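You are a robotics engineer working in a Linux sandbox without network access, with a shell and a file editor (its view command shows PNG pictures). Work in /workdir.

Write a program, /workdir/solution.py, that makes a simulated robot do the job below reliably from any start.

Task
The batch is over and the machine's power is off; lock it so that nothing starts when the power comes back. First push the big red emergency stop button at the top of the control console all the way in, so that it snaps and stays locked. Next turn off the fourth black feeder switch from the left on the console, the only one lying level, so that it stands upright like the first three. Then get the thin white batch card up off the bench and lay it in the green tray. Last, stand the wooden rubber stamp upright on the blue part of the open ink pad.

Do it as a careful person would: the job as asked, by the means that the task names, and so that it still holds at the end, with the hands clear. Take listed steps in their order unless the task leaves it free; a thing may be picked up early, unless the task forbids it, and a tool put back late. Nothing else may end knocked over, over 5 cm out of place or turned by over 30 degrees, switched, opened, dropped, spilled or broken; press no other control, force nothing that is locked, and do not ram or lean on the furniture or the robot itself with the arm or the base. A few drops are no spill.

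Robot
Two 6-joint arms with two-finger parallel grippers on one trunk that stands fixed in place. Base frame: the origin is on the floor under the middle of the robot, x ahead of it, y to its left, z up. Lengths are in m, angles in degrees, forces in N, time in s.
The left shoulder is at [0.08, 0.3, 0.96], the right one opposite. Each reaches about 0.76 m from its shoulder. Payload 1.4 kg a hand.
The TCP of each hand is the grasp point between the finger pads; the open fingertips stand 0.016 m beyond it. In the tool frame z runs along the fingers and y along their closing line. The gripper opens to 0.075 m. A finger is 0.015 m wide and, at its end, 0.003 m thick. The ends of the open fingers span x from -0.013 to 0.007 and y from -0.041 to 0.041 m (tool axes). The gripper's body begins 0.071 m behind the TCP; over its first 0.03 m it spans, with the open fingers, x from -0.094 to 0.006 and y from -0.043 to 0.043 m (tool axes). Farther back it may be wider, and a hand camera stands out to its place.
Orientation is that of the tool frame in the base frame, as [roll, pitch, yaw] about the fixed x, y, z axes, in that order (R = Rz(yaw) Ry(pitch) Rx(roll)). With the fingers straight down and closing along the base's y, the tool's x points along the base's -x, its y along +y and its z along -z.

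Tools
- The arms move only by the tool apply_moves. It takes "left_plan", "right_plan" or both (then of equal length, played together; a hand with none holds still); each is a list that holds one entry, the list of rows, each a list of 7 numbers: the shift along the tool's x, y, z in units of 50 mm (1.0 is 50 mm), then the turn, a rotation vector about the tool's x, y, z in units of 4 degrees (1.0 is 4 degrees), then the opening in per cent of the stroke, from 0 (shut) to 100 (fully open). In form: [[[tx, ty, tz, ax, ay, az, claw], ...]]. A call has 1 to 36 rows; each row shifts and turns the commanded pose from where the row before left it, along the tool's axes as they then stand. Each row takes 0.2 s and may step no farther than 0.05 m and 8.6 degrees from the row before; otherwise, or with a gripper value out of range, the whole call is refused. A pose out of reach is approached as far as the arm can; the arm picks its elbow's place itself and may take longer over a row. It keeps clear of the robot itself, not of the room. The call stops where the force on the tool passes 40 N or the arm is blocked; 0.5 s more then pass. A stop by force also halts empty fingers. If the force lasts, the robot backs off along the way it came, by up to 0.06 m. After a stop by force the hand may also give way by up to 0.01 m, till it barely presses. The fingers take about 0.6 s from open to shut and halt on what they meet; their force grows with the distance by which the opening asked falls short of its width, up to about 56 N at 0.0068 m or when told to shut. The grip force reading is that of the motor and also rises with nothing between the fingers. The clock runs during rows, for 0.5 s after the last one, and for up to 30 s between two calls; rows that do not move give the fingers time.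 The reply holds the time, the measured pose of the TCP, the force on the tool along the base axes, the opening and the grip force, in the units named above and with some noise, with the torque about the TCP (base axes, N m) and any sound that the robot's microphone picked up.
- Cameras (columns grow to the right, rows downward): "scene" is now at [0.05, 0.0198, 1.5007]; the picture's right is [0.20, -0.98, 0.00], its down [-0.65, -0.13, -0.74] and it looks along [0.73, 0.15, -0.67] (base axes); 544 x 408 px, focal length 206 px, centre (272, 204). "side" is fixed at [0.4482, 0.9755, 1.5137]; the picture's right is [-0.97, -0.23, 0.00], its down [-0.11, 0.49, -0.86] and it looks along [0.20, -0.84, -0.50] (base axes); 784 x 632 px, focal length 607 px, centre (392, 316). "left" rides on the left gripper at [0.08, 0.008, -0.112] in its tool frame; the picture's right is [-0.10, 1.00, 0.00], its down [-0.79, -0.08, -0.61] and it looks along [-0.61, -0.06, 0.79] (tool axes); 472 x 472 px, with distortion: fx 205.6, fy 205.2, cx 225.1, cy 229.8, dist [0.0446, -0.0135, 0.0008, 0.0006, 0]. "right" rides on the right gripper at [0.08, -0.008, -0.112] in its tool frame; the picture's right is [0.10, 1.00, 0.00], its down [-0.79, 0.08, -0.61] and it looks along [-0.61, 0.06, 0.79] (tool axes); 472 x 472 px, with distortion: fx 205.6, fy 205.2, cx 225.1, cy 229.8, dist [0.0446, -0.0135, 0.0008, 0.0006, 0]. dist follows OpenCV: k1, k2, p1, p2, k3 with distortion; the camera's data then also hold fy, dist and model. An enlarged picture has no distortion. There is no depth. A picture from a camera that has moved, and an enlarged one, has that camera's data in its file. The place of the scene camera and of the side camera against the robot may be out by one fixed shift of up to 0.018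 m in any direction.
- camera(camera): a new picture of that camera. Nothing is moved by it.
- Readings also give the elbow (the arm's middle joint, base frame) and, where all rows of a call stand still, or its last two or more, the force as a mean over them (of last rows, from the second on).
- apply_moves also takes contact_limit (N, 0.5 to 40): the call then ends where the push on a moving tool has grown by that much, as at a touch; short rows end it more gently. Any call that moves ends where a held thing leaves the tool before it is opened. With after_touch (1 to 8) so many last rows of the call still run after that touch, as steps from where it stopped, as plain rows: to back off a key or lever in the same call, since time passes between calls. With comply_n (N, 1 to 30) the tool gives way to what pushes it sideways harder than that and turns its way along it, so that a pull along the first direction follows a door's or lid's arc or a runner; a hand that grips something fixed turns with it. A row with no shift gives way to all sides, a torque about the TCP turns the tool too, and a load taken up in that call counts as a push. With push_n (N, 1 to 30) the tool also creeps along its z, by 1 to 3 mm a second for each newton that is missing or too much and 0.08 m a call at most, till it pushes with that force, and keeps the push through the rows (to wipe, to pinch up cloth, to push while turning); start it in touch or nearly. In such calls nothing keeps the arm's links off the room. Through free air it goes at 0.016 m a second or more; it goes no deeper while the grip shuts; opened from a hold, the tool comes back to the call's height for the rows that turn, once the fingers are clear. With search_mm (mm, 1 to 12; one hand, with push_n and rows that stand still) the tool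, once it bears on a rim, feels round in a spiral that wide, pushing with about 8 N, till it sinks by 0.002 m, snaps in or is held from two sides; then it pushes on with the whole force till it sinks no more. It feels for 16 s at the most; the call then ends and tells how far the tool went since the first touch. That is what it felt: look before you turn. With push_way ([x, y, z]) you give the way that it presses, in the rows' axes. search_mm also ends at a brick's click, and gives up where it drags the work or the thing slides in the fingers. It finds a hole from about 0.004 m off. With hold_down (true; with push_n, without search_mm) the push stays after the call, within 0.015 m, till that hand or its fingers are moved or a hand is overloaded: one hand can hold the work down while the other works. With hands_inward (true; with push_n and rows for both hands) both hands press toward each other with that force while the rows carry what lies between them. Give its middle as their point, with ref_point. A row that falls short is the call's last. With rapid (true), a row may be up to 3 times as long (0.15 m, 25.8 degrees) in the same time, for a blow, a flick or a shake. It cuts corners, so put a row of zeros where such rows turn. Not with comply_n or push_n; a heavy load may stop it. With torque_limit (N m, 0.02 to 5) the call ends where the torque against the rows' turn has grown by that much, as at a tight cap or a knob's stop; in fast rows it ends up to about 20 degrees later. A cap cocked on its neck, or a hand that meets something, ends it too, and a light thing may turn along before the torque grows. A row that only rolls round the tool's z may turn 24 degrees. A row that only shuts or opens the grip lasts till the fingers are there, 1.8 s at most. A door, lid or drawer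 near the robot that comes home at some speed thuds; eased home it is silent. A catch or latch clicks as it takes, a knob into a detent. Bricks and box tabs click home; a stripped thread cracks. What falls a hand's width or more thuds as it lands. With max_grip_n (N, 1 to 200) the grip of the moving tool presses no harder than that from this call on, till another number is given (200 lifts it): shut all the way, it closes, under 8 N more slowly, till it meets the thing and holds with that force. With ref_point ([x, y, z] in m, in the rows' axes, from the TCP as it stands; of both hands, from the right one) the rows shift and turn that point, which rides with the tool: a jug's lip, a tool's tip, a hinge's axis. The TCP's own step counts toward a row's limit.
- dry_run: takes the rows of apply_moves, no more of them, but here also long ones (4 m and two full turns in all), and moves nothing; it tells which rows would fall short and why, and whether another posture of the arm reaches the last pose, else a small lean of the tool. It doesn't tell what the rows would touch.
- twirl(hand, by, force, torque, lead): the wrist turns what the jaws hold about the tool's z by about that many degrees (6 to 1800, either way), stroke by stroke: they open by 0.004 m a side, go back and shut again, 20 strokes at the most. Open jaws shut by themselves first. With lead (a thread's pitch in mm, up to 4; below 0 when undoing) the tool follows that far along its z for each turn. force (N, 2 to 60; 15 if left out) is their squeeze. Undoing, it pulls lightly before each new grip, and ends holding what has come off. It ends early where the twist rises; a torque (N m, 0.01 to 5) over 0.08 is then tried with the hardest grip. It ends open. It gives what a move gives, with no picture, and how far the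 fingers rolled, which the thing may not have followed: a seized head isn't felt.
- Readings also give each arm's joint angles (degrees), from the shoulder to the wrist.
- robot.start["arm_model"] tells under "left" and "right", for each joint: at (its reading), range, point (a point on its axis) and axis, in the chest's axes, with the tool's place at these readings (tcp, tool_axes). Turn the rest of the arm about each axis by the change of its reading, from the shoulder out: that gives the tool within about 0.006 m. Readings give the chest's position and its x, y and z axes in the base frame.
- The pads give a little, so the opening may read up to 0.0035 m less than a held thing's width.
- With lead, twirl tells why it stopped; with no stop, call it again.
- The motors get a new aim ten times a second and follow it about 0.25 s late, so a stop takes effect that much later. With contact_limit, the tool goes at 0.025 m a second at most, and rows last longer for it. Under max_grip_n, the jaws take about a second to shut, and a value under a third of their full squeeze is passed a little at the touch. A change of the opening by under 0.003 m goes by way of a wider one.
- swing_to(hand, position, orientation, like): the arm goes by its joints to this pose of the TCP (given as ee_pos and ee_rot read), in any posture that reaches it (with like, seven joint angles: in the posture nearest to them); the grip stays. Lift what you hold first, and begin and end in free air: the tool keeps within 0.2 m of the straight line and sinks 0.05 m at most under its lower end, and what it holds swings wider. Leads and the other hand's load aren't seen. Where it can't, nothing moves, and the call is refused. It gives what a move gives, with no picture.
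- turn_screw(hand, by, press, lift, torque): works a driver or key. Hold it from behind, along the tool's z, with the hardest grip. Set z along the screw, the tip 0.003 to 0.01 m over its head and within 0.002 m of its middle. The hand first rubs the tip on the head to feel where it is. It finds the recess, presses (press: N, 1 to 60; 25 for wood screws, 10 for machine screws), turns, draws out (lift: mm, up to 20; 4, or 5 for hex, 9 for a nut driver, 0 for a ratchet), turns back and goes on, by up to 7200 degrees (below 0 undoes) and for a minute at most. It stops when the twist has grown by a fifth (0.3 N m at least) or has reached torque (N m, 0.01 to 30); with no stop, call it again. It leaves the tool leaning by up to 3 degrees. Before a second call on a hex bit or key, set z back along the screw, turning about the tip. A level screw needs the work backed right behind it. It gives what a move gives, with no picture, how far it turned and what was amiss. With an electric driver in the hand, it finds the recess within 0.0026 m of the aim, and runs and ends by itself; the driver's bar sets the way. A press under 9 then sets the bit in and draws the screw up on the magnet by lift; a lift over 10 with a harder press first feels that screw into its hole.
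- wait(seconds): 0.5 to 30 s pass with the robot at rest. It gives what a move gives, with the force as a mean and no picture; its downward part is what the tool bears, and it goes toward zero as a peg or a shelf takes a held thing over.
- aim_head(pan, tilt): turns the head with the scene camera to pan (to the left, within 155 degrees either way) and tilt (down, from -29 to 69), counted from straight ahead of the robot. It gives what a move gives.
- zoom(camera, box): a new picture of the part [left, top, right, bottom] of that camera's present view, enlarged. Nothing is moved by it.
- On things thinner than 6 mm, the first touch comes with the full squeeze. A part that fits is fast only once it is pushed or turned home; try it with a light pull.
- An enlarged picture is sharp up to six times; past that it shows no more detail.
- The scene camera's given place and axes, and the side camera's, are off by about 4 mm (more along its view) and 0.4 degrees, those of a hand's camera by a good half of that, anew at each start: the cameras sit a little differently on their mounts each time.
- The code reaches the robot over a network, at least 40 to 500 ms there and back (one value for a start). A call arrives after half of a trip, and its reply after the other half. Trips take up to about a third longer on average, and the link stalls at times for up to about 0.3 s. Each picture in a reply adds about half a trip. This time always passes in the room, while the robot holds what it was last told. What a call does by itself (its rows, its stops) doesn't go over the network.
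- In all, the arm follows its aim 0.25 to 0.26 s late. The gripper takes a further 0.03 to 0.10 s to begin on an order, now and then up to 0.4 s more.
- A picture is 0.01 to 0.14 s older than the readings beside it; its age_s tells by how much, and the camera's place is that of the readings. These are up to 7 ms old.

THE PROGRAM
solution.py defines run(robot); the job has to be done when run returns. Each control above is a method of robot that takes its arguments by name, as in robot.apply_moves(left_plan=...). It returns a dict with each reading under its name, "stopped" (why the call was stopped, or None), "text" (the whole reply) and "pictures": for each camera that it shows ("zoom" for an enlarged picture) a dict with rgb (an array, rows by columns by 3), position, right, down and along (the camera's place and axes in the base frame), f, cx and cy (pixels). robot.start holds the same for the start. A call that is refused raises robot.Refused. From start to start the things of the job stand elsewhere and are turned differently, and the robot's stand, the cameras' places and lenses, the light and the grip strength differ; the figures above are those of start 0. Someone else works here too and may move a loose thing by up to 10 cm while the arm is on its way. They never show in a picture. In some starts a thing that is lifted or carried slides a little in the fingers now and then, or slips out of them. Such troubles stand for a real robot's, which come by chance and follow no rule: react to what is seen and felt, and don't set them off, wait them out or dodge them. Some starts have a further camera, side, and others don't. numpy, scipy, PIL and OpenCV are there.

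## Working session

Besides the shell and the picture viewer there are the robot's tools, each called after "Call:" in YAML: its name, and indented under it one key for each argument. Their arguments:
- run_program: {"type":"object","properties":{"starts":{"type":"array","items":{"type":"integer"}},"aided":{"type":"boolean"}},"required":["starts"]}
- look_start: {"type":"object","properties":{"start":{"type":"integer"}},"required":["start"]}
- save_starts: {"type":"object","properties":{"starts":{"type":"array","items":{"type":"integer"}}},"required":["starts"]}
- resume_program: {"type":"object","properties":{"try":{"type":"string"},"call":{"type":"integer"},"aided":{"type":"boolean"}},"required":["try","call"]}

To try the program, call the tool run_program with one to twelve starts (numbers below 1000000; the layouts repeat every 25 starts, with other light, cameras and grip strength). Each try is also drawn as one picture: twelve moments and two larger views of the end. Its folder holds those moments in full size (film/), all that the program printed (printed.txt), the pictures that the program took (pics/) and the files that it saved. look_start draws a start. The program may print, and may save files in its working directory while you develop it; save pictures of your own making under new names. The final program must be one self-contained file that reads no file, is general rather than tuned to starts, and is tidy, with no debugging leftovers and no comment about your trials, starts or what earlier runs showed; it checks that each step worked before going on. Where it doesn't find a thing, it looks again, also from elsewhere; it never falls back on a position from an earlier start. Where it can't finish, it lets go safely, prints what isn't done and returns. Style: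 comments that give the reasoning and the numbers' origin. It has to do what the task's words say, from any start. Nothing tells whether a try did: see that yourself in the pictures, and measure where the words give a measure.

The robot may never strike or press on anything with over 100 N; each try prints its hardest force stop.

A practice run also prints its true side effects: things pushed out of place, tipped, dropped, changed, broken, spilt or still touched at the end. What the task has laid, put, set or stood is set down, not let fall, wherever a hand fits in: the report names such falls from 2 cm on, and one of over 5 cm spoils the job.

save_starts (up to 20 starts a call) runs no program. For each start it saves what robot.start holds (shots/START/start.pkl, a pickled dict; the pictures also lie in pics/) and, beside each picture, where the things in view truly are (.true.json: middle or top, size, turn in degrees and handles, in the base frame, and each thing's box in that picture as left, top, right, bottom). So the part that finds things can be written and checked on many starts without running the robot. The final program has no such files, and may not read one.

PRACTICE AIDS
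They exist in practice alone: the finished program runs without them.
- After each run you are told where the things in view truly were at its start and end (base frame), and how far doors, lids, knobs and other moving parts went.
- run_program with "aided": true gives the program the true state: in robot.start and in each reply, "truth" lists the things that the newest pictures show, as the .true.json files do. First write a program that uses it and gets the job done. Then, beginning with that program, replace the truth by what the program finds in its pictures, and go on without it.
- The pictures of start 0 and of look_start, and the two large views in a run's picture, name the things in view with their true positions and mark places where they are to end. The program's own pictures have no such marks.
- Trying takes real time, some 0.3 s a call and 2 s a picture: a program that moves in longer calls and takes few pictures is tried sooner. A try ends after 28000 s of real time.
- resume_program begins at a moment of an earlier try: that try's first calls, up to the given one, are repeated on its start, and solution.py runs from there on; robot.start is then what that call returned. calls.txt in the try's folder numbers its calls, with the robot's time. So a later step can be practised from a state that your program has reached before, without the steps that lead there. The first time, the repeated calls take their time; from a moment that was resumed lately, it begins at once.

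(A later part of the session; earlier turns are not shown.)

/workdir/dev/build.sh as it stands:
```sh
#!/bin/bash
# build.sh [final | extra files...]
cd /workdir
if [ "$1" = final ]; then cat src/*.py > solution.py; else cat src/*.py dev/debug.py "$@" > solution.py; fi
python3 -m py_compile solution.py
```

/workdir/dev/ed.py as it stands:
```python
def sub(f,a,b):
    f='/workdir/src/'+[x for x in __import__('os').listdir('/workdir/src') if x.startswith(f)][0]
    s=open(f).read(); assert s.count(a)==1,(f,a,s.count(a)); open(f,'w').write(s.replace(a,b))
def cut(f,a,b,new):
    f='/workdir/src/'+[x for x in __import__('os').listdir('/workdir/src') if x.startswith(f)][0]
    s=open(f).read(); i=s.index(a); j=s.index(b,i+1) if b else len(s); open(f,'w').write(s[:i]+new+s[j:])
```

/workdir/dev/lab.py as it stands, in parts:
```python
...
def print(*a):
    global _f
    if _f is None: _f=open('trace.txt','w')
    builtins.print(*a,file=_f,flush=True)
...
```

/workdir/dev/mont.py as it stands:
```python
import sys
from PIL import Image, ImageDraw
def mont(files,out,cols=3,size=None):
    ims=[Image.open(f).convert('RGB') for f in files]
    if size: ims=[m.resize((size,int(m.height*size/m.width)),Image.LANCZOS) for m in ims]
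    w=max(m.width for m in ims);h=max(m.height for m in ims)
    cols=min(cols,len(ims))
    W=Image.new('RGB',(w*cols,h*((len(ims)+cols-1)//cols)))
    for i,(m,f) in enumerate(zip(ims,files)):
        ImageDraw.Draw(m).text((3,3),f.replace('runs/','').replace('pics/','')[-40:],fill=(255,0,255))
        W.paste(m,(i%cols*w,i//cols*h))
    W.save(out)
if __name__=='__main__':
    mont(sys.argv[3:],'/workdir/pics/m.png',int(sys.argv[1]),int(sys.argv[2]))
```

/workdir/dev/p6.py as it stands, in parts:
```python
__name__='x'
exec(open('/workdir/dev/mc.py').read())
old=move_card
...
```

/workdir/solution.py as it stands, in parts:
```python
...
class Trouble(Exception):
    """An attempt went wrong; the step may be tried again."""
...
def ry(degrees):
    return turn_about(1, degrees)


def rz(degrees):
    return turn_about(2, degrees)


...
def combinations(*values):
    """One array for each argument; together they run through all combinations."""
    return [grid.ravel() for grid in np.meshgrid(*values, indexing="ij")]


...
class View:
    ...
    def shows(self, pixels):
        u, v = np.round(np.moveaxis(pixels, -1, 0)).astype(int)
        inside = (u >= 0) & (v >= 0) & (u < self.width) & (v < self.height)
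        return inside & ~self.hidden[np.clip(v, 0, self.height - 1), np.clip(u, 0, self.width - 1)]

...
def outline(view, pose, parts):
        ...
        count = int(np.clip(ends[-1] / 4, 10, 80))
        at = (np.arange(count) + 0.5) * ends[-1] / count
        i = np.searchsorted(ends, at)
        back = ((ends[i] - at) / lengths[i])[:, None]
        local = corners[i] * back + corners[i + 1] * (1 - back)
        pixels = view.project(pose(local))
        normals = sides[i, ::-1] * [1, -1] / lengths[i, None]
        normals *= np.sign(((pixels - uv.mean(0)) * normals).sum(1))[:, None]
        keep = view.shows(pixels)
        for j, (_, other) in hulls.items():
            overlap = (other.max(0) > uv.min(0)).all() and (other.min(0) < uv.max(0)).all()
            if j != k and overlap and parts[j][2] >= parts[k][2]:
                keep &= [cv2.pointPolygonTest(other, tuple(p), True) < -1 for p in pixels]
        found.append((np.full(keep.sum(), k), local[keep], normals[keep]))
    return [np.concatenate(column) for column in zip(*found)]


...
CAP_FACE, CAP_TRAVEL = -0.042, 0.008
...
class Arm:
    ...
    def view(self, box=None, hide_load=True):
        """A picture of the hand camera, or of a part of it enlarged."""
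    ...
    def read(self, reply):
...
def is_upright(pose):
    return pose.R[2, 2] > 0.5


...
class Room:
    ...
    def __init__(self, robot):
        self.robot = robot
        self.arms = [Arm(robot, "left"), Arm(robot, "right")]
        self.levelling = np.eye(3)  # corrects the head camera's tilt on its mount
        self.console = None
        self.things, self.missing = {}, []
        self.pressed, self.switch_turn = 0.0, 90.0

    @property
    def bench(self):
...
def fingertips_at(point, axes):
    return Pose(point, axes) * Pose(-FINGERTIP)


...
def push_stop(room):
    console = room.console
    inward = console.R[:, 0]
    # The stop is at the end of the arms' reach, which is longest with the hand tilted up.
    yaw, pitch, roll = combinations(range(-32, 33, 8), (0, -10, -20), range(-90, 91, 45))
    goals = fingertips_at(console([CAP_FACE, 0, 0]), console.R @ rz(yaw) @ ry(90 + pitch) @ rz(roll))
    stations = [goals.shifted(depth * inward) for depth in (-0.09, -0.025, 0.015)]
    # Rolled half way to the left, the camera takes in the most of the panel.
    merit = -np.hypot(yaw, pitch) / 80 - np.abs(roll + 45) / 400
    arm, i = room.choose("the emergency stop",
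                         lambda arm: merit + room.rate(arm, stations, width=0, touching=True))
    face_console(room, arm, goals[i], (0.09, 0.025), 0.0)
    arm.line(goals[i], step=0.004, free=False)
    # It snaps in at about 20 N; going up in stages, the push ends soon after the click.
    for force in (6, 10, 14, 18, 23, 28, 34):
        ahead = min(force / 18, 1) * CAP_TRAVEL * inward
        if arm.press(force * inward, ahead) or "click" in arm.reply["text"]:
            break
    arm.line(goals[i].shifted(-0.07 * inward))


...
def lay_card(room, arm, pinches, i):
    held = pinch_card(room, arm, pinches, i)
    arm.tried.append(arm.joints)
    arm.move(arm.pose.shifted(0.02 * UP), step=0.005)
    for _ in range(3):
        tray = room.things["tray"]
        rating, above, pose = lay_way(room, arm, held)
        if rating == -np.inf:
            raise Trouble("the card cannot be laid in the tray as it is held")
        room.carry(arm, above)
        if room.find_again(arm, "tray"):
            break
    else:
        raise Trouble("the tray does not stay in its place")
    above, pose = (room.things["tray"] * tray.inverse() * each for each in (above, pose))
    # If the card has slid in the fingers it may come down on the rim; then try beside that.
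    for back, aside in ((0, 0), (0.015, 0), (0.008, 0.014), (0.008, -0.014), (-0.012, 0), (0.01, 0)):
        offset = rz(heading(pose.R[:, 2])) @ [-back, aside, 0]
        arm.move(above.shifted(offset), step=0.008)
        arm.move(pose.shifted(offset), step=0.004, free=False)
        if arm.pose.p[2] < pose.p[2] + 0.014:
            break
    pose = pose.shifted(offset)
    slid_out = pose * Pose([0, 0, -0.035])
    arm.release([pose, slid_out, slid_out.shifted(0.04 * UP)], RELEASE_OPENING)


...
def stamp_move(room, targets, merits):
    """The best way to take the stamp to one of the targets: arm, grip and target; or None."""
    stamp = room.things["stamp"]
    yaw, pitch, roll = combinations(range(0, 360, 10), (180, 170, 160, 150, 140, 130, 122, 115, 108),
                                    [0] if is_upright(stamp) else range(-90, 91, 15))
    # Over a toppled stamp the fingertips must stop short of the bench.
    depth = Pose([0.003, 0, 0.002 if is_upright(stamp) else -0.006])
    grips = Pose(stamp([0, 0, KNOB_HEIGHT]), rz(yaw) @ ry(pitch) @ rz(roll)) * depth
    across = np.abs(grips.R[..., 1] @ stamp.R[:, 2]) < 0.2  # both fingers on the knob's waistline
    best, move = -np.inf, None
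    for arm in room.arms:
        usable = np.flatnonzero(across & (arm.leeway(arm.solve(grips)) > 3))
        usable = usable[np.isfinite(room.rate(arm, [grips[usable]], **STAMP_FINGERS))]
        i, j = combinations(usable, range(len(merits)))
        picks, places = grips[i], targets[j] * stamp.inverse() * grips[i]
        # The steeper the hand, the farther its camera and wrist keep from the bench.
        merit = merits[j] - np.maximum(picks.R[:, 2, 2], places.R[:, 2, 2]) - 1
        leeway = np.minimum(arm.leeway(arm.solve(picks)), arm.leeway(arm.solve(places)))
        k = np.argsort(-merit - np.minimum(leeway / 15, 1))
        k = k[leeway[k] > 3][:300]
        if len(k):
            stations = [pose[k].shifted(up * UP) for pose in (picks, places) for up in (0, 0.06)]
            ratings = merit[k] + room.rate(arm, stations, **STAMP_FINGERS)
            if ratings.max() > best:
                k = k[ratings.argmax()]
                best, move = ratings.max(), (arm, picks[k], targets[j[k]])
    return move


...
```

View /workdir/pics/m.png

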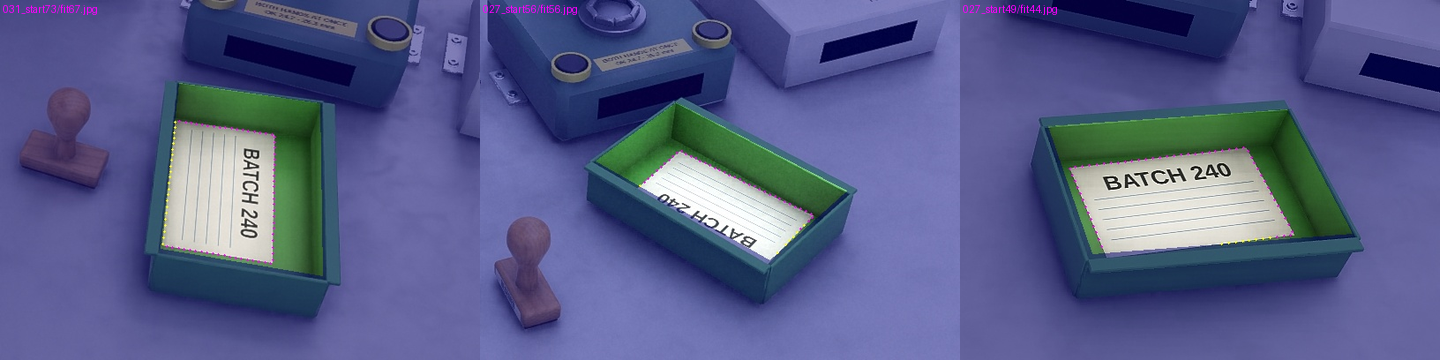

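```bash
cd /workdir && cp -r src dev/src_ctx6 && cat > /tmp/e1.py <<'EOF'
import sys; sys.path.insert(0,'/workdir/dev')
from ed import *
sub('b_', "        keep = view.shows(pixels)\n", "        keep = view.shows(pixels + 2 * normals) & view.shows(pixels - 2 * normals)\n")
sub('e_', "        self.pressed, self.switch_turn = 0.0, 90.0\n", "        self.pressed, self.switch_turn = 0.0, 90.0\n        self.strokes_in_tray = 0\n")
sub('g_', '''    tray = room.things["tray"]
    ray = view.ray(np.argwhere''', '''    room.strokes_in_tray += 1
    if room.strokes_in_tray > 4:  # each may drag the tray by 5 mm, and that is to stay in place
        raise Trouble("the card does not come to lie flat in the tray")
    tray = room.things["tray"]
    ray = view.ray(np.argwhere''')
sub('g_', '''    # If the card has slid in the fingers it may come down on the rim; then try beside that.
    for back, aside in ((0, 0), (0.015, 0), (0.008, 0.014), (0.008, -0.014), (-0.012, 0), (0.01, 0)):
''', '''    # If the card has slid in the fingers it may come down on the rim; then try beside that.
    for back, aside in 0.001 * np.array([(0, 0), (15, 0), (8, 14), (8, -14), (-12, 0), (10, 0)]):
''')
sub('f_', '''    goals = fingertips_at(console([CAP_FACE, 0, 0]), console.R @ rz(yaw) @ ry(90 + pitch) @ rz(roll))
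''', '''    axes = console.R @ rz(yaw) @ ry(90 + pitch) @ rz(roll)
    goals = fingertips_at(console([CAP_FACE, 0, 0]), axes)
''')
sub('h_', '''    yaw, pitch, roll = combinations(range(0, 360, 10), (180, 170, 160, 150, 140, 130, 122, 115, 108),
                                    [0] if is_upright(stamp) else range(-90, 91, 15))
''', '''    yaw, pitch, roll = combinations(
        range(0, 360, 10), (180, 170, 160, 150, 140, 130, 122, 115, 108),
        [0] if is_upright(stamp) else range(-90, 91, 15))
''')
EOF
python3 /tmp/e1.py && dev/build.sh final && awk 'length>100{print FILENAME": "FNR": "length}' solution.py; python3 - <<'EOF'
# unused names
import ast,re
s=open('/workdir/solution.py').read()
t=ast.parse(s)
names=set()
for n in ast.walk(t):
    if isinstance(n,(ast.FunctionDef,ast.ClassDef)): names.add(n.name)
    if isinstance(n,ast.Name) and isinstance(n.ctx,ast.Store): names.add(n.id)
    if isinstance(n,ast.Attribute) and isinstance(n.ctx,ast.Store): names.add(n.attr)
loads=set()
for n in ast.walk(t):
    if isinstance(n,ast.Name) and isinstance(n.ctx,ast.Load): loads.add(n.id)
    if isinstance(n,ast.Attribute) and isinstance(n.ctx,ast.Load): loads.add(n.attr)
print(sorted(names-loads))
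# unused locals/args per function
for f in ast.walk(t):
    if isinstance(f,ast.FunctionDef):
        st={n.id for n in ast.walk(f) if isinstance(n,ast.Name) and isinstance(n.ctx,ast.Store)}|{a.arg for a in f.args.args}
        ld={n.id for n in ast.walk(f) if isinstance(n,ast.Name) and isinstance(n.ctx,ast.Load)}
        u=st-ld-{'_','self'}
        if u: print(f.name,u)
EOF
wc solution.py; grep -n "" solution.py | grep -B3 -A1 -- '# -----' | head -70
```

```text
['_', '__call__', '__getitem__', '__init__', '__mul__', 'run']
 2006 11801 95990 solution.py
24:    """An attempt went wrong; the step may be tried again."""
25:
26:
27:# ---------------------------------------------------------------------------- geometry
28:
--
142:    return np.concatenate([np.broadcast_to(shift, 3), np.radians(np.broadcast_to(turn, 3))])
143:
144:
145:# ---------------------------------------------------------------------------- pictures
146:
--
341:        return (self.view.project(pose(self.local)) * self.normals).sum(1) - self.target
342:
343:
344:# ---------------------------------------------------------------------------- the console
345:# Its frame starts on the panel, on the emergency stop's axis: x in, y left, z up.
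--
431:                    yield Pose(view.pose.p + turn @ offset, turn @ pose.R)
432:
433:
434:# ---------------------------------------------------------------------------- loose things
435:# Their frames start on the bench under their middle (the pad's: under the blue part's),
--
546:    return best
547:
548:
549:# ---------------------------------------------------------------------------- the arms
550:# Link lengths and ranges are those of robot.start["arm_model"], without its dummy joint.
--
857:    return robot.zoom(camera=camera, box=[int(v) for v in box])["pictures"]["zoom"]
858:
859:
860:# ---------------------------------------------------------------------------- the room
861:
--
1354:            arm.sweep([np.append(arm.joints[0], PARKED[1:]), PARKED])
1355:
1356:
1357:# ---------------------------------------------------------------------------- the console's steps
1358:
--
1458:    arm.line(arm.pose.shifted(-0.05 * inward))
1459:
1460:
1461:# ---------------------------------------------------------------------------- the card
1462:# It is too thin to be picked off the bench, and it must not be squeezed edge to edge. So a
--
1815:    return action[0](room, *action[1:])
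1816:
1817:
1818:# ---------------------------------------------------------------------------- the stamp
1819:# It is held by its round knob, which can be gripped from any side and under which it hangs
--
1962:    raise Trouble("the stamp does not stay in its place")
1963:
1964:
1965:# ---------------------------------------------------------------------------- the job
1966:
```

Call:
run_program:
  starts: [100,101,102,103,104,105,106,107,108,109,110,111]

```text
start 100: the program ran to its end; ended at 392 s after 188 calls; force stops 1, the hardest at 40 N; side effects: none; picture: runs/032_start100/film.png
truly, at the start (base frame, m): emergency stop middle [0.788, 0.32, 1.175], slid to 0.0 (shut 0.0, open 0.008); end cap feeder switch middle [0.807, 0.417, 1.015], turned to 90.0 degrees (shut 0.0, open 90.0); index card middle [0.438, 0.402, 0.88], turned -113.0 degrees; passed tray middle [0.617, 0.009, 0.9], turned 137.0 degrees; rubber stamp middle [0.504, 0.218, 0.919], turned 67.0 degrees; ink pad top [0.628, 0.415, 0.894], turned 9.0 degrees; tools drawer middle [0.581, 0.32, 0.766], slid to 0.0 (shut 0.0, open 0.4); kitchen scale tare button middle [0.614, -0.415, 0.899], slid to -0.0 (shut 0.0, open 0.002); ink pad middle [0.622, 0.451, 0.888], turned 9.0 degrees; keys drawer middle [0.581, 0.32, 0.651], slid to 0.0 (shut 0.0, open 0.4); kitchen scale middle [0.7, -0.36, 0.889], turned -90.0 degrees
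truly, at the end (base frame, m): emergency stop middle [0.796, 0.32, 1.175], slid to 0.008 (shut 0.0, open 0.008); end cap feeder switch middle [0.807, 0.417, 1.015], turned to -0.0 degrees (shut 0.0, open 90.0); index card middle [0.616, -0.001, 0.883], turned 143.0 degrees; passed tray middle [0.617, 0.009, 0.9], turned 137.0 degrees; rubber stamp middle [0.624, 0.41, 0.933], turned -170.0 degrees; ink pad top [0.628, 0.415, 0.894], turned 9.0 degrees
truly, parts that move: emergency stop slides from 0 (shut) to 8 (open) mm: 0 at the start, 0 to 8 on the way, 8 at the end; end cap feeder switch turns from 0 (shut) to 90 (open) degrees: 90 at the start, -0 to 90 on the way, -0 at the end; tools drawer slides from 0 (shut) to 400 (open) mm: 0 at the start, 0 to 0 on the way, 0 at the end; kitchen scale tare button slides from 0 (shut) to 2 (open) mm: -0 at the start, -0 to -0 on the way, -0 at the end; keys drawer slides from 0 (shut) to 400 (open) mm: 0 at the start, 0 to 0 on the way, 0 at the end; slides button slides from 0 (shut) to 4 (open) mm: -0 at the start, -0 to -0 on the way, -0 at the end; index button slides from 0 (shut) to 4 (open) mm: -0 at the start, -0 to -0 on the way, -0 at the end; feed rate knob turns from -120 (shut) to 120 (open) degrees: 0 at the start, 0 to 0 on the way, 0 at the end
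All four steps are done.

start 101: the program ran to its end; ended at 882 s after 492 calls; force stops 0; side effects: none; picture: runs/032_start101/film.png
truly, at the start (base frame, m): emergency stop middle [0.738, 0.22, 1.175], slid to 0.0 (shut 0.0, open 0.008); end cap feeder switch middle [0.757, 0.317, 1.015], turned to 90.0 degrees (shut 0.0, open 90.0); index card middle [0.349, 0.188, 0.88], turned 121.0 degrees; passed tray middle [0.545, 0.098, 0.9], turned -5.0 degrees; rubber stamp middle [0.476, 0.25, 0.919], turned 121.0 degrees; ink pad top [0.569, 0.435, 0.894], turned -174.0 degrees; ink pad middle [0.573, 0.399, 0.888], turned -174.0 degrees; kitchen scale middle [0.65, -0.46, 0.889], turned -90.0 degrees
truly, at the end (base frame, m): emergency stop middle [0.746, 0.22, 1.175], slid to 0.008 (shut 0.0, open 0.008); end cap feeder switch middle [0.757, 0.317, 1.015], turned to -0.0 degrees (shut 0.0, open 90.0); index card middle [0.578, 0.166, 0.939], turned 145.0 degrees; passed tray middle [0.545, 0.123, 0.9], turned -35.0 degrees; rubber stamp middle [0.476, 0.25, 0.919], turned 121.0 degrees; ink pad top [0.569, 0.435, 0.894], turned -174.0 degrees
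truly, parts that move: emergency stop slides from 0 (shut) to 8 (open) mm: 0 at the start, 0 to 8 on the way, 8 at the end; end cap feeder switch turns from 0 (shut) to 90 (open) degrees: 90 at the start, -0 to 90 on the way, -0 at the end; valve body feeder switch turns from 0 (shut) to 90 (open) degrees: 0 at the start, 0 to 0 on the way, 0 at the end; index button slides from 0 (shut) to 4 (open) mm: -0 at the start, -0 to -0 on the way, -0 at the end; stop button slides from 0 (shut) to 4 (open) mm: -0 at the start, -0 to -0 on the way, -0 at the end; slides button slides from 0 (shut) to 4 (open) mm: -0 at the start, -0 to -0 on the way, -0 at the end; main housing feeder switch turns from 0 (shut) to 90 (open) degrees: 0 at the start, 0 to 0 on the way, 0 at the end; feed rate knob turns from -120 (shut) to 120 (open) degrees: 0 at the start, 0 to 0 on the way, 0 at the end
Looking again: the left arm cannot reach along that line
Looking again: the card was not found
Looking again: the card was not found
Looking again: the right hand does not find the card where it was
Looking again: the right hand does not find the card where it was
Looking again: the right hand does not find the card where it was
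Looking again: the right hand does not find the card where it was
Looking again: the right hand does not find the card where it was
Looking again: the right hand does not find the card where it was
Looking again: the right hand does not find the card where it was
Looking again: there is no way to get the card to the tray
Looking again: there is no way to get the card to the tray
Looking again: there is no way to get the card to the tray
Not done: lay the card in the tray; stand the stamp on the ink pad

start 102: the program ran to its end; ended at 317 s after 208 calls; force stops 0; side effects: none; picture: runs/032_start102/film.png
truly, at the start (base frame, m): emergency stop middle [0.788, -0.23, 1.175], slid to 0.0 (shut 0.0, open 0.008); end cap feeder switch middle [0.807, -0.133, 1.015], turned to 90.0 degrees (shut 0.0, open 90.0); index card middle [0.471, -0.237, 0.88], turned -180.0 degrees; passed tray middle [0.454, -0.412, 0.9], turned -22.0 degrees; rubber stamp middle [0.461, -0.164, 0.919], turned -122.0 degrees; ink pad top [0.415, 0.065, 0.894], turned -158.0 degrees; ink pad middle [0.429, 0.031, 0.888], turned -158.0 degrees; tools drawer middle [0.581, -0.23, 0.766], slid to 0.0 (shut 0.0, open 0.4); keys drawer middle [0.581, -0.23, 0.651], slid to 0.0 (shut 0.0, open 0.4)
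truly, at the end (base frame, m): emergency stop middle [0.796, -0.23, 1.175], slid to 0.008 (shut 0.0, open 0.008); end cap feeder switch middle [0.807, -0.133, 1.015], turned to -0.0 degrees (shut 0.0, open 90.0); index card middle [0.453, -0.422, 0.883], turned 163.0 degrees; passed tray middle [0.454, -0.412, 0.9], turned -22.0 degrees; rubber stamp middle [0.412, 0.067, 0.933], turned -159.0 degrees; ink pad top [0.415, 0.065, 0.894], turned -158.0 degrees
truly, parts that move: emergency stop slides from 0 (shut) to 8 (open) mm: 0 at the start, 0 to 8 on the way, 8 at the end; end cap feeder switch turns from 0 (shut) to 90 (open) degrees: 90 at the start, -0 to 90 on the way, -0 at the end; tools drawer slides from 0 (shut) to 400 (open) mm: 0 at the start, 0 to 0 on the way, 0 at the end; keys drawer slides from 0 (shut) to 400 (open) mm: 0 at the start, 0 to 0 on the way, 0 at the end; reset button slides from 0 (shut) to 4 (open) mm: -0 at the start, -0 to -0 on the way, -0 at the end; spare housing feeder switch turns from 0 (shut) to 90 (open) degrees: 0 at the start, 0 to 0 on the way, 0 at the end; start button slides from 0 (shut) to 4 (open) mm: -0 at the start, -0 to -0 on the way, -0 at the end; main housing feeder switch turns from 0 (shut) to 90 (open) degrees: 0 at the start, 0 to 0 on the way, 0 at the end
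All four steps are done.

start 103: the program ran to its end; ended at 392 s after 211 calls; force stops 1, the hardest at 40 N; side effects: none; picture: runs/032_start103/film.png
truly, at the start (base frame, m): emergency stop middle [0.791, 0.253, 1.175], slid to 0.0 (shut 0.0, open 0.008); end cap feeder switch middle [0.736, 0.335, 1.015], turned to 90.0 degrees (shut 0.0, open 90.0); index card middle [0.51, 0.071, 0.88], turned 59.0 degrees; passed tray middle [0.691, -0.117, 0.9], turned 15.0 degrees; rubber stamp middle [0.64, 0.078, 0.919], turned 34.0 degrees; ink pad top [0.398, 0.226, 0.894], turned -149.0 degrees; ink pad middle [0.416, 0.195, 0.888], turned -149.0 degrees; main switch middle [0.606, 0.465, 0.932], turned to 0.0 degrees (shut 0.0, open 90.0); spare housing feeder switch middle [0.596, 0.475, 1.015], turned to 0.0 degrees (shut 0.0, open 90.0); main housing feeder switch middle [0.642, 0.429, 1.015], turned to 0.0 degrees (shut 0.0, open 90.0); reset button middle [0.599, 0.479, 1.085], slid to -0.0 (shut 0.0, open 0.004); air shut-off valve middle [0.692, 0.381, 0.932], turned to 90.0 degrees (shut 0.0, open 90.0); start button middle [0.646, 0.432, 1.085], slid to -0.0 (shut 0.0, open 0.004); valve body feeder switch middle [0.689, 0.382, 1.015], turned to 0.0 degrees (shut 0.0, open 90.0); stop button middle [0.692, 0.385, 1.085], slid to -0.0 (shut 0.0, open 0.004)
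truly, at the end (base frame, m): emergency stop middle [0.796, 0.259, 1.175], slid to 0.008 (shut 0.0, open 0.008); end cap feeder switch middle [0.736, 0.335, 1.015], turned to 0.0 degrees (shut 0.0, open 90.0); index card middle [0.697, -0.127, 0.883], turned 18.0 degrees; passed tray middle [0.691, -0.117, 0.9], turned 15.0 degrees; rubber stamp middle [0.395, 0.227, 0.933], turned 33.0 degrees; ink pad top [0.398, 0.226, 0.894], turned -149.0 degrees
truly, parts that move: emergency stop slides from 0 (shut) to 8 (open) mm: 0 at the start, 0 to 8 on the way, 8 at the end; end cap feeder switch turns from 0 (shut) to 90 (open) degrees: 90 at the start, -0 to 90 on the way, 0 at the end; main switch turns from 0 (shut) to 90 (open) degrees: 0 at the start, 0 to 0 on the way, 0 at the end; spare housing feeder switch turns from 0 (shut) to 90 (open) degrees: 0 at the start, 0 to 0 on the way, 0 at the end; main housing feeder switch turns from 0 (shut) to 90 (open) degrees: 0 at the start, 0 to 0 on the way, 0 at the end; reset button slides from 0 (shut) to 4 (open) mm: -0 at the start, -0 to -0 on the way, -0 at the end; air shut-off valve turns from 0 (shut) to 90 (open) degrees: 90 at the start, 90 to 90 on the way, 90 at the end; start button slides from 0 (shut) to 4 (open) mm: -0 at the start, -0 to -0 on the way, -0 at the end
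All four steps are done.

start 104: the program ran to its end; ended at 330 s after 206 calls; force stops 0; side effects: none; picture: runs/032_start104/film.png
truly, at the start (base frame, m): emergency stop middle [0.738, 0.32, 1.175], slid to 0.0 (shut 0.0, open 0.008); end cap feeder switch middle [0.757, 0.417, 1.015], turned to 90.0 degrees (shut 0.0, open 90.0); index card middle [0.385, 0.259, 0.88], turned 179.0 degrees; passed tray middle [0.463, 0.008, 0.9], turned 165.0 degrees; rubber stamp middle [0.646, 0.319, 0.919], turned -138.0 degrees; ink pad top [0.357, 0.6, 0.894], turned -128.0 degrees; ink pad middle [0.385, 0.578, 0.888], turned -128.0 degrees; tools drawer middle [0.531, 0.32, 0.766], slid to 0.0 (shut 0.0, open 0.4); kitchen scale middle [0.65, -0.36, 0.889], turned -90.0 degrees; left cupboard door middle [0.319, -0.573, 0.466], turned to 0.0 degrees (shut 0.0, open 110.0)
truly, at the end (base frame, m): emergency stop middle [0.746, 0.32, 1.175], slid to 0.008 (shut 0.0, open 0.008); end cap feeder switch middle [0.757, 0.417, 1.015], turned to 0.0 degrees (shut 0.0, open 90.0); index card middle [0.467, 0.005, 0.883], turned 157.0 degrees; passed tray middle [0.463, 0.008, 0.9], turned 165.0 degrees; rubber stamp middle [0.349, 0.6, 0.933], turned -130.0 degrees; ink pad top [0.357, 0.6, 0.894], turned -128.0 degrees; ink pad middle [0.385, 0.578, 0.888], turned -128.0 degrees
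truly, parts that move: emergency stop slides from 0 (shut) to 8 (open) mm: 0 at the start, 0 to 8 on the way, 8 at the end; end cap feeder switch turns from 0 (shut) to 90 (open) degrees: 90 at the start, -0 to 90 on the way, 0 at the end; tools drawer slides from 0 (shut) to 400 (open) mm: 0 at the start, 0 to 0 on the way, 0 at the end; left cupboard door turns from 0 (shut) to 110 (open) degrees: 0 at the start, 0 to 0 on the way, 0 at the end; index button slides from 0 (shut) to 4 (open) mm: -0 at the start, -0 to -0 on the way, -0 at the end; slides button slides from 0 (shut) to 4 (open) mm: -0 at the start, -0 to -0 on the way, -0 at the end; feed rate knob turns from -120 (shut) to 120 (open) degrees: 0 at the start, 0 to 0 on the way, 0 at the end; valve body feeder switch turns from 0 (shut) to 90 (open) degrees: 0 at the start, 0 to 0 on the way, 0 at the end
All four steps are done.

start 105: the program ran to its end; ended at 360 s after 213 calls; force stops 0; side effects: none; picture: runs/032_start105/film.png
truly, at the start (base frame, m): emergency stop middle [0.788, -0.23, 1.175], slid to 0.0 (shut 0.0, open 0.008); end cap feeder switch middle [0.807, -0.133, 1.015], turned to 90.0 degrees (shut 0.0, open 90.0); index card middle [0.519, -0.242, 0.88], turned 180.0 degrees; passed tray middle [0.522, -0.481, 0.9], turned -144.0 degrees; rubber stamp middle [0.525, -0.322, 0.919], turned -168.0 degrees; ink pad top [0.474, 0.039, 0.894], turned -167.0 degrees; ink pad middle [0.482, 0.004, 0.888], turned -167.0 degrees; tools drawer middle [0.581, -0.23, 0.766], slid to 0.0 (shut 0.0, open 0.4); keys drawer middle [0.581, -0.23, 0.651], slid to 0.0 (shut 0.0, open 0.4)
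truly, at the end (base frame, m): emergency stop middle [0.796, -0.23, 1.175], slid to 0.008 (shut 0.0, open 0.008); end cap feeder switch middle [0.807, -0.133, 1.015], turned to 0.0 degrees (shut 0.0, open 90.0); index card middle [0.532, -0.488, 0.883], turned -141.0 degrees; passed tray middle [0.522, -0.481, 0.9], turned -144.0 degrees; rubber stamp middle [0.473, 0.035, 0.933], turned -166.0 degrees; ink pad top [0.474, 0.039, 0.894], turned -167.0 degrees
truly, parts that move: emergency stop slides from 0 (shut) to 8 (open) mm: 0 at the start, 0 to 8 on the way, 8 at the end; end cap feeder switch turns from 0 (shut) to 90 (open) degrees: 90 at the start, -0 to 90 on the way, 0 at the end; tools drawer slides from 0 (shut) to 400 (open) mm: 0 at the start, 0 to 0 on the way, 0 at the end; keys drawer slides from 0 (shut) to 400 (open) mm: 0 at the start, 0 to 0 on the way, 0 at the end; reset button slides from 0 (shut) to 4 (open) mm: -0 at the start, -0 to -0 on the way, -0 at the end; spare housing feeder switch turns from 0 (shut) to 90 (open) degrees: 0 at the start, 0 to 0 on the way, 0 at the end; start button slides from 0 (shut) to 4 (open) mm: -0 at the start, -0 to -0 on the way, -0 at the end; main housing feeder switch turns from 0 (shut) to 90 (open) degrees: 0 at the start, 0 to 0 on the way, 0 at the end
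All four steps are done.

start 106: the program ran to its end; ended at 347 s after 214 calls; force stops 0; side effects: none; picture: runs/032_start106/film.png
truly, at the start (base frame, m): emergency stop middle [0.788, -0.23, 1.175], slid to 0.0 (shut 0.0, open 0.008); end cap feeder switch middle [0.807, -0.133, 1.015], turned to 90.0 degrees (shut 0.0, open 90.0); index card middle [0.411, -0.223, 0.88], turned 89.0 degrees; passed tray middle [0.616, -0.445, 0.9], turned 24.0 degrees; rubber stamp middle [0.587, -0.271, 0.919], turned 179.0 degrees; ink pad top [0.571, -0.014, 0.894], turned -164.0 degrees; tools drawer middle [0.581, -0.23, 0.766], slid to 0.0 (shut 0.0, open 0.4); keys drawer middle [0.581, -0.23, 0.651], slid to 0.0 (shut 0.0, open 0.4); ink pad middle [0.581, -0.049, 0.888], turned -164.0 degrees
truly, at the end (base frame, m): emergency stop middle [0.796, -0.23, 1.175], slid to 0.008 (shut 0.0, open 0.008); end cap feeder switch middle [0.807, -0.133, 1.015], turned to 0.0 degrees (shut 0.0, open 90.0); index card middle [0.626, -0.451, 0.883], turned 24.0 degrees; passed tray middle [0.616, -0.445, 0.9], turned 24.0 degrees; rubber stamp middle [0.568, -0.016, 0.933], turned -163.0 degrees; ink pad top [0.571, -0.014, 0.894], turned -164.0 degrees
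truly, parts that move: emergency stop slides from 0 (shut) to 8 (open) mm: 0 at the start, 0 to 8 on the way, 8 at the end; end cap feeder switch turns from 0 (shut) to 90 (open) degrees: 90 at the start, -0 to 90 on the way, 0 at the end; tools drawer slides from 0 (shut) to 400 (open) mm: 0 at the start, 0 to 0 on the way, 0 at the end; keys drawer slides from 0 (shut) to 400 (open) mm: 0 at the start, 0 to 0 on the way, 0 at the end; reset button slides from 0 (shut) to 4 (open) mm: -0 at the start, -0 to -0 on the way, -0 at the end; spare housing feeder switch turns from 0 (shut) to 90 (open) degrees: 0 at the start, 0 to 0 on the way, 0 at the end; start button slides from 0 (shut) to 4 (open) mm: -0 at the start, -0 to -0 on the way, -0 at the end; main housing feeder switch turns from 0 (shut) to 90 (open) degrees: 0 at the start, 0 to 0 on the way, 0 at the end
All four steps are done.

start 107: the program ran to its end; ended at 325 s after 205 calls; force stops 0; side effects: none; picture: runs/032_start107/film.png
truly, at the start (base frame, m): emergency stop middle [0.788, 0.27, 1.175], slid to 0.0 (shut 0.0, open 0.008); end cap feeder switch middle [0.807, 0.367, 1.015], turned to 90.0 degrees (shut 0.0, open 90.0); index card middle [0.465, 0.292, 0.88], turned 114.0 degrees; passed tray middle [0.613, 0.024, 0.9], turned 161.0 degrees; rubber stamp middle [0.62, 0.299, 0.919], turned 117.0 degrees; ink pad top [0.374, 0.483, 0.894], turned -168.0 degrees; ink pad middle [0.381, 0.448, 0.888], turned -168.0 degrees; tools drawer middle [0.581, 0.27, 0.766], slid to 0.0 (shut 0.0, open 0.4); keys drawer middle [0.581, 0.27, 0.651], slid to 0.0 (shut 0.0, open 0.4); kitchen scale middle [0.7, -0.41, 0.889], turned -90.0 degrees
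truly, at the end (base frame, m): emergency stop middle [0.796, 0.27, 1.175], slid to 0.008 (shut 0.0, open 0.008); end cap feeder switch middle [0.807, 0.367, 1.015], turned to -0.0 degrees (shut 0.0, open 90.0); index card middle [0.622, 0.031, 0.883], turned 156.0 degrees; passed tray middle [0.614, 0.024, 0.9], turned 160.0 degrees; rubber stamp middle [0.369, 0.474, 0.933], turned -165.0 degrees; ink pad top [0.374, 0.483, 0.894], turned -168.0 degrees; ink pad middle [0.381, 0.448, 0.888], turned -168.0 degrees
truly, parts that move: emergency stop slides from 0 (shut) to 8 (open) mm: 0 at the start, 0 to 8 on the way, 8 at the end; end cap feeder switch turns from 0 (shut) to 90 (open) degrees: 90 at the start, -0 to 90 on the way, -0 at the end; tools drawer slides from 0 (shut) to 400 (open) mm: 0 at the start, 0 to 0 on the way, 0 at the end; keys drawer slides from 0 (shut) to 400 (open) mm: 0 at the start, 0 to 0 on the way, 0 at the end; index button slides from 0 (shut) to 4 (open) mm: -0 at the start, -0 to -0 on the way, -0 at the end; slides button slides from 0 (shut) to 4 (open) mm: -0 at the start, -0 to -0 on the way, -0 at the end; valve body feeder switch turns from 0 (shut) to 90 (open) degrees: 0 at the start, 0 to 0 on the way, 0 at the end; stop button slides from 0 (shut) to 4 (open) mm: -0 at the start, -0 to -0 on the way, -0 at the end
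All four steps are done.

start 108: the program ran to its end; ended at 283 s after 192 calls; force stops 0; side effects: none; picture: runs/032_start108/film.png
truly, at the start (base frame, m): emergency stop middle [0.788, -0.23, 1.175], slid to 0.0 (shut 0.0, open 0.008); end cap feeder switch middle [0.807, -0.133, 1.015], turned to 90.0 degrees (shut 0.0, open 90.0); index card middle [0.476, -0.254, 0.88], turned -16.0 degrees; passed tray middle [0.455, -0.464, 0.9], turned -166.0 degrees; rubber stamp middle [0.682, -0.319, 0.919], turned -81.0 degrees; ink pad top [0.556, 0.026, 0.894], turned -168.0 degrees; tools drawer middle [0.581, -0.23, 0.766], slid to 0.0 (shut 0.0, open 0.4); ink pad middle [0.564, -0.009, 0.888], turned -168.0 degrees; keys drawer middle [0.581, -0.23, 0.651], slid to 0.0 (shut 0.0, open 0.4)
truly, at the end (base frame, m): emergency stop middle [0.796, -0.23, 1.175], slid to 0.008 (shut 0.0, open 0.008); end cap feeder switch middle [0.807, -0.133, 1.015], turned to -0.0 degrees (shut 0.0, open 90.0); index card middle [0.464, -0.465, 0.883], turned 5.0 degrees; passed tray middle [0.455, -0.464, 0.9], turned -166.0 degrees; rubber stamp middle [0.552, 0.024, 0.933], turned 10.0 degrees; ink pad top [0.556, 0.026, 0.894], turned -168.0 degrees
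truly, parts that move: emergency stop slides from 0 (shut) to 8 (open) mm: 0 at the start, 0 to 8 on the way, 8 at the end; end cap feeder switch turns from 0 (shut) to 90 (open) degrees: 90 at the start, -0 to 90 on the way, -0 at the end; tools drawer slides from 0 (shut) to 400 (open) mm: 0 at the start, 0 to 0 on the way, 0 at the end; keys drawer slides from 0 (shut) to 400 (open) mm: 0 at the start, 0 to 0 on the way, 0 at the end; reset button slides from 0 (shut) to 4 (open) mm: -0 at the start, -0 to -0 on the way, -0 at the end; spare housing feeder switch turns from 0 (shut) to 90 (open) degrees: 0 at the start, 0 to 0 on the way, 0 at the end; start button slides from 0 (shut) to 4 (open) mm: -0 at the start, -0 to -0 on the way, -0 at the end; main housing feeder switch turns from 0 (shut) to 90 (open) degrees: 0 at the start, 0 to 0 on the way, 0 at the end
All four steps are done.

start 109: the program ran to its end; ended at 277 s after 188 calls; force stops 1, the hardest at 40 N; side effects: none; picture: runs/032_start109/film.png
truly, at the start (base frame, m): emergency stop middle [0.788, 0.32, 1.175], slid to 0.0 (shut 0.0, open 0.008); end cap feeder switch middle [0.807, 0.417, 1.015], turned to 90.0 degrees (shut 0.0, open 90.0); index card middle [0.388, 0.246, 0.88], turned 124.0 degrees; passed tray middle [0.542, 0.039, 0.9], turned -107.0 degrees; rubber stamp middle [0.707, 0.279, 0.919], turned 16.0 degrees; ink pad top [0.599, 0.463, 0.894], turned -57.0 degrees; tools drawer middle [0.581, 0.32, 0.766], slid to 0.0 (shut 0.0, open 0.4); ink pad middle [0.63, 0.483, 0.888], turned -57.0 degrees; keys drawer middle [0.581, 0.32, 0.651], slid to 0.0 (shut 0.0, open 0.4); kitchen scale middle [0.7, -0.36, 0.889], turned -90.0 degrees
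truly, at the end (base frame, m): emergency stop middle [0.796, 0.32, 1.175], slid to 0.008 (shut 0.0, open 0.008); end cap feeder switch middle [0.807, 0.417, 1.015], turned to -0.0 degrees (shut 0.0, open 90.0); index card middle [0.554, 0.037, 0.883], turned 77.0 degrees; passed tray middle [0.543, 0.038, 0.9], turned -106.0 degrees; rubber stamp middle [0.598, 0.462, 0.933], turned 124.0 degrees; ink pad top [0.599, 0.463, 0.894], turned -57.0 degrees
truly, parts that move: emergency stop slides from 0 (shut) to 8 (open) mm: 0 at the start, 0 to 8 on the way, 8 at the end; end cap feeder switch turns from 0 (shut) to 90 (open) degrees: 90 at the start, -0 to 90 on the way, -0 at the end; tools drawer slides from 0 (shut) to 400 (open) mm: 0 at the start, 0 to 0 on the way, 0 at the end; keys drawer slides from 0 (shut) to 400 (open) mm: 0 at the start, 0 to 0 on the way, 0 at the end; slides button slides from 0 (shut) to 4 (open) mm: -0 at the start, -0 to -0 on the way, -0 at the end; index button slides from 0 (shut) to 4 (open) mm: -0 at the start, -0 to -0 on the way, -0 at the end; feed rate knob turns from -120 (shut) to 120 (open) degrees: 0 at the start, 0 to 0 on the way, 0 at the end; clear button slides from 0 (shut) to 4 (open) mm: -0 at the start, -0 to -0 on the way, -0 at the end
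All four steps are done.

start 110: the program ran to its end; ended at 387 s after 258 calls; force stops 1, the hardest at 40 N; side effects: none; picture: runs/032_start110/film.png
truly, at the start (base frame, m): emergency stop middle [0.791, 0.253, 1.175], slid to 0.0 (shut 0.0, open 0.008); end cap feeder switch middle [0.736, 0.335, 1.015], turned to 90.0 degrees (shut 0.0, open 90.0); index card middle [0.533, 0.035, 0.88], turned 19.0 degrees; passed tray middle [0.718, -0.091, 0.9], turned -142.0 degrees; rubber stamp middle [0.682, 0.174, 0.919], turned -149.0 degrees; ink pad top [0.482, 0.223, 0.894], turned -34.0 degrees; ink pad middle [0.502, 0.253, 0.888], turned -34.0 degrees; main switch middle [0.606, 0.465, 0.932], turned to 0.0 degrees (shut 0.0, open 90.0); spare housing feeder switch middle [0.596, 0.475, 1.015], turned to 0.0 degrees (shut 0.0, open 90.0); main housing feeder switch middle [0.642, 0.429, 1.015], turned to 0.0 degrees (shut 0.0, open 90.0); reset button middle [0.599, 0.479, 1.085], slid to -0.0 (shut 0.0, open 0.004); air shut-off valve middle [0.692, 0.381, 0.932], turned to 90.0 degrees (shut 0.0, open 90.0); start button middle [0.646, 0.432, 1.085], slid to -0.0 (shut 0.0, open 0.004); valve body feeder switch middle [0.689, 0.382, 1.015], turned to 0.0 degrees (shut 0.0, open 90.0); stop button middle [0.692, 0.385, 1.085], slid to -0.0 (shut 0.0, open 0.004)
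truly, at the end (base frame, m): emergency stop middle [0.796, 0.259, 1.175], slid to 0.008 (shut 0.0, open 0.008); end cap feeder switch middle [0.736, 0.335, 1.015], turned to -0.0 degrees (shut 0.0, open 90.0); index card middle [0.717, -0.092, 0.883], turned 30.0 degrees; passed tray middle [0.718, -0.091, 0.9], turned -142.0 degrees; rubber stamp middle [0.48, 0.231, 0.933], turned 144.0 degrees; ink pad top [0.482, 0.223, 0.894], turned -34.0 degrees
truly, parts that move: emergency stop slides from 0 (shut) to 8 (open) mm: 0 at the start, 0 to 8 on the way, 8 at the end; end cap feeder switch turns from 0 (shut) to 90 (open) degrees: 90 at the start, -0 to 90 on the way, -0 at the end; main switch turns from 0 (shut) to 90 (open) degrees: 0 at the start, 0 to 0 on the way, 0 at the end; spare housing feeder switch turns from 0 (shut) to 90 (open) degrees: 0 at the start, 0 to 0 on the way, 0 at the end; main housing feeder switch turns from 0 (shut) to 90 (open) degrees: 0 at the start, 0 to 0 on the way, 0 at the end; reset button slides from 0 (shut) to 4 (open) mm: -0 at the start, -0 to -0 on the way, -0 at the end; air shut-off valve turns from 0 (shut) to 90 (open) degrees: 90 at the start, 90 to 90 on the way, 90 at the end; start button slides from 0 (shut) to 4 (open) mm: -0 at the start, -0 to -0 on the way, -0 at the end
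Looking again: the left hand does not find the card where it was
All four steps are done.

start 111: the program ran to its end; ended at 346 s after 196 calls; force stops 0; side effects: none; picture: runs/032_start111/film.png
truly, at the start (base frame, m): emergency stop middle [0.788, 0.22, 1.175], slid to 0.0 (shut 0.0, open 0.008); end cap feeder switch middle [0.807, 0.317, 1.015], turned to 90.0 degrees (shut 0.0, open 90.0); index card middle [0.395, 0.199, 0.88], turned -106.0 degrees; passed tray middle [0.571, -0.067, 0.9], turned -176.0 degrees; rubber stamp middle [0.501, 0.105, 0.919], turned -23.0 degrees; ink pad top [0.581, 0.404, 0.894], turned -48.0 degrees; ink pad middle [0.608, 0.428, 0.888], turned -48.0 degrees; tools drawer middle [0.581, 0.22, 0.766], slid to 0.0 (shut 0.0, open 0.4); keys drawer middle [0.581, 0.22, 0.651], slid to 0.0 (shut 0.0, open 0.4); kitchen scale tare button middle [0.614, -0.515, 0.899], slid to -0.0 (shut 0.0, open 0.002); kitchen scale middle [0.7, -0.46, 0.889], turned -90.0 degrees
truly, at the end (base frame, m): emergency stop middle [0.796, 0.22, 1.175], slid to 0.008 (shut 0.0, open 0.008); end cap feeder switch middle [0.807, 0.317, 1.015], turned to -0.0 degrees (shut 0.0, open 90.0); index card middle [0.576, -0.079, 0.883], turned -174.0 degrees; passed tray middle [0.571, -0.067, 0.9], turned -176.0 degrees; rubber stamp middle [0.575, 0.404, 0.933], turned -43.0 degrees; ink pad top [0.581, 0.404, 0.894], turned -48.0 degrees
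truly, parts that move: emergency stop slides from 0 (shut) to 8 (open) mm: 0 at the start, 0 to 8 on the way, 8 at the end; end cap feeder switch turns from 0 (shut) to 90 (open) degrees: 90 at the start, -0 to 90 on the way, -0 at the end; tools drawer slides from 0 (shut) to 400 (open) mm: 0 at the start, 0 to 0 on the way, 0 at the end; keys drawer slides from 0 (shut) to 400 (open) mm: 0 at the start, 0 to 0 on the way, 0 at the end; kitchen scale tare button slides from 0 (shut) to 2 (open) mm: -0 at the start, -0 to -0 on the way, -0 at the end; index button slides from 0 (shut) to 4 (open) mm: -0 at the start, -0 to -0 on the way, -0 at the end; stop button slides from 0 (shut) to 4 (open) mm: -0 at the start, -0 to -0 on the way, -0 at the end; valve body feeder switch turns from 0 (shut) to 90 (open) degrees: 0 at the start, 0 to 0 on the way, 0 at the end
All four steps are done.
```

View /workdir/runs/032_start101/film.png

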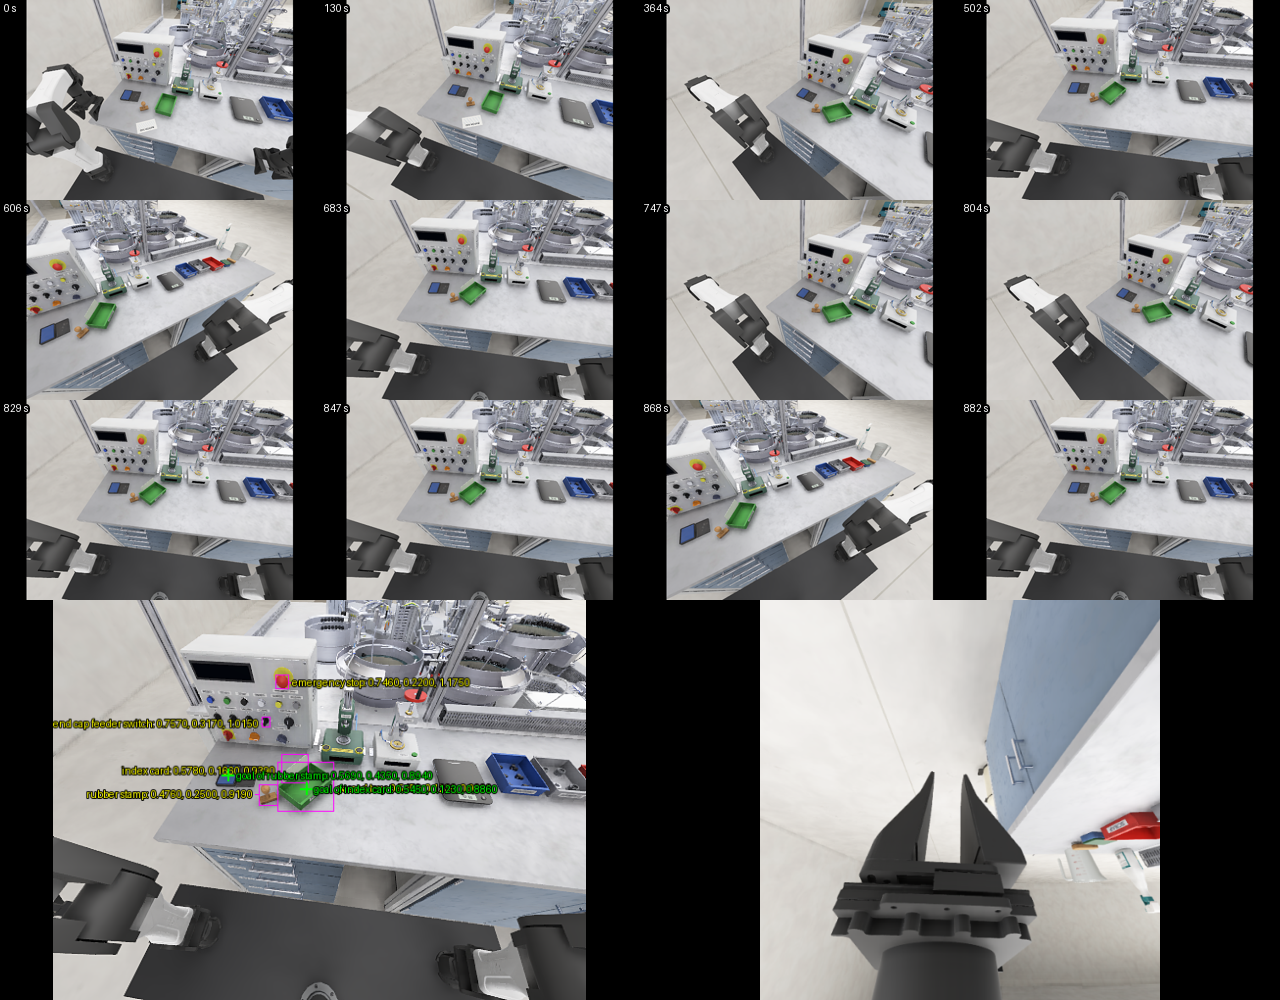

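```bash
cd /workdir && sed -n 70,135p runs/032_start101/calls.txt | cut -c1-110 | awk '{printf "%s | ", $0} NR%3==0{print ""}'; ls runs/032_start101/pics | grep png | sed -n 30,75p | tr '\n' ' '
```

```text
70 136.9 s apply_moves | 71 137.2 s camera | 72 137.9 s zoom | 
73 140.0 s apply_moves | 74 140.3 s camera | 75 140.9 s zoom | 
76 142.5 s apply_moves | 77 144.5 s apply_moves | 78 144.8 s camera | 
79 145.5 s zoom | 80 151.6 s apply_moves | 81 153.3 s apply_moves | 
82 155.3 s apply_moves | 83 155.6 s camera | 84 156.3 s zoom | 
85 158.0 s apply_moves | 86 160.0 s apply_moves | 87 160.4 s camera | 
88 161.0 s zoom | 89 162.8 s apply_moves | 90 163.8 s apply_moves | 
91 165.6 s apply_moves | 92 165.9 s camera | 93 166.6 s zoom | 
94 168.4 s apply_moves | 95 170.4 s apply_moves | 96 170.7 s camera | 
97 171.3 s zoom | 98 172.8 s apply_moves | 99 173.9 s apply_moves | 
100 175.8 s apply_moves | 101 176.1 s camera | 102 176.7 s zoom | 
103 182.4 s apply_moves | 104 182.8 s camera | 105 184.4 s zoom | 
106 185.2 s zoom | 107 185.9 s zoom | 108 187.0 s zoom | 
109 187.6 s camera | 110 188.1 s zoom | 111 188.6 s camera | 
112 189.1 s zoom | 113 198.0 s apply_moves | 114 198.3 s camera | 
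115 198.9 s zoom | 116 201.2 s apply_moves | 117 202.3 s apply_moves | 
118 204.9 s apply_moves | 119 207.2 s apply_moves | 120 213.4 s apply_moves | 
121 215.2 s apply_moves | 122 223.3 s apply_moves | 123 225.0 s apply_moves | 
124 225.3 s camera | 125 225.9 s zoom | 126 227.3 s apply_moves | 
127 231.0 s apply_moves | 128 233.2 s apply_moves | 129 236.9 s apply_moves | 
130 238.5 s apply_moves | 131 241.2 s apply_moves | 132 249.3 s apply_moves | 
133 250.8 s apply_moves | 134 251.1 s camera | 135 252.9 s zoom | 
072_scene.png 073_zoom.png 074_zoom.png 075_scene.png 076_zoom.png 077_zoom.png 078_zoom.png 079_zoom.png 080_scene.png 081_zoom.png 082_scene.png 083_zoom.png 086_left.png 087_zoom.png 089_left.png 090_zoom.png 094_left.png 095_zoom.png 100_left.png 101_zoom.png 104_left.png 105_zoom.png 110_left.png 111_zoom.png 114_left.png 115_zoom.png 120_left.png 121_zoom.png 124_scene.png 125_zoom.png 126_zoom.png 127_zoom.png 128_zoom.png 129_scene.png 130_zoom.png 131_scene.png 132_zoom.png 134_left.png 135_zoom.png 147_left.png 148_zoom.png 159_scene.png 160_zoom.png 161_zoom.png 162_zoom.png 163_zoom.png 
```

```bash
cd /workdir && p=runs/032_start101/pics; python3 dev/mont.py 3 470 $p/132_zoom.png $p/134_left.png $p/147_left.png $p/148_zoom.png $p/160_zoom.png $p/161_zoom.png; ls $p | grep png | sed -n 75,82p
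```

```text
163_zoom.png
164_zoom.png
165_zoom.png
166_scene.png
167_zoom.png
168_scene.png
169_zoom.png
171_scene.png
```

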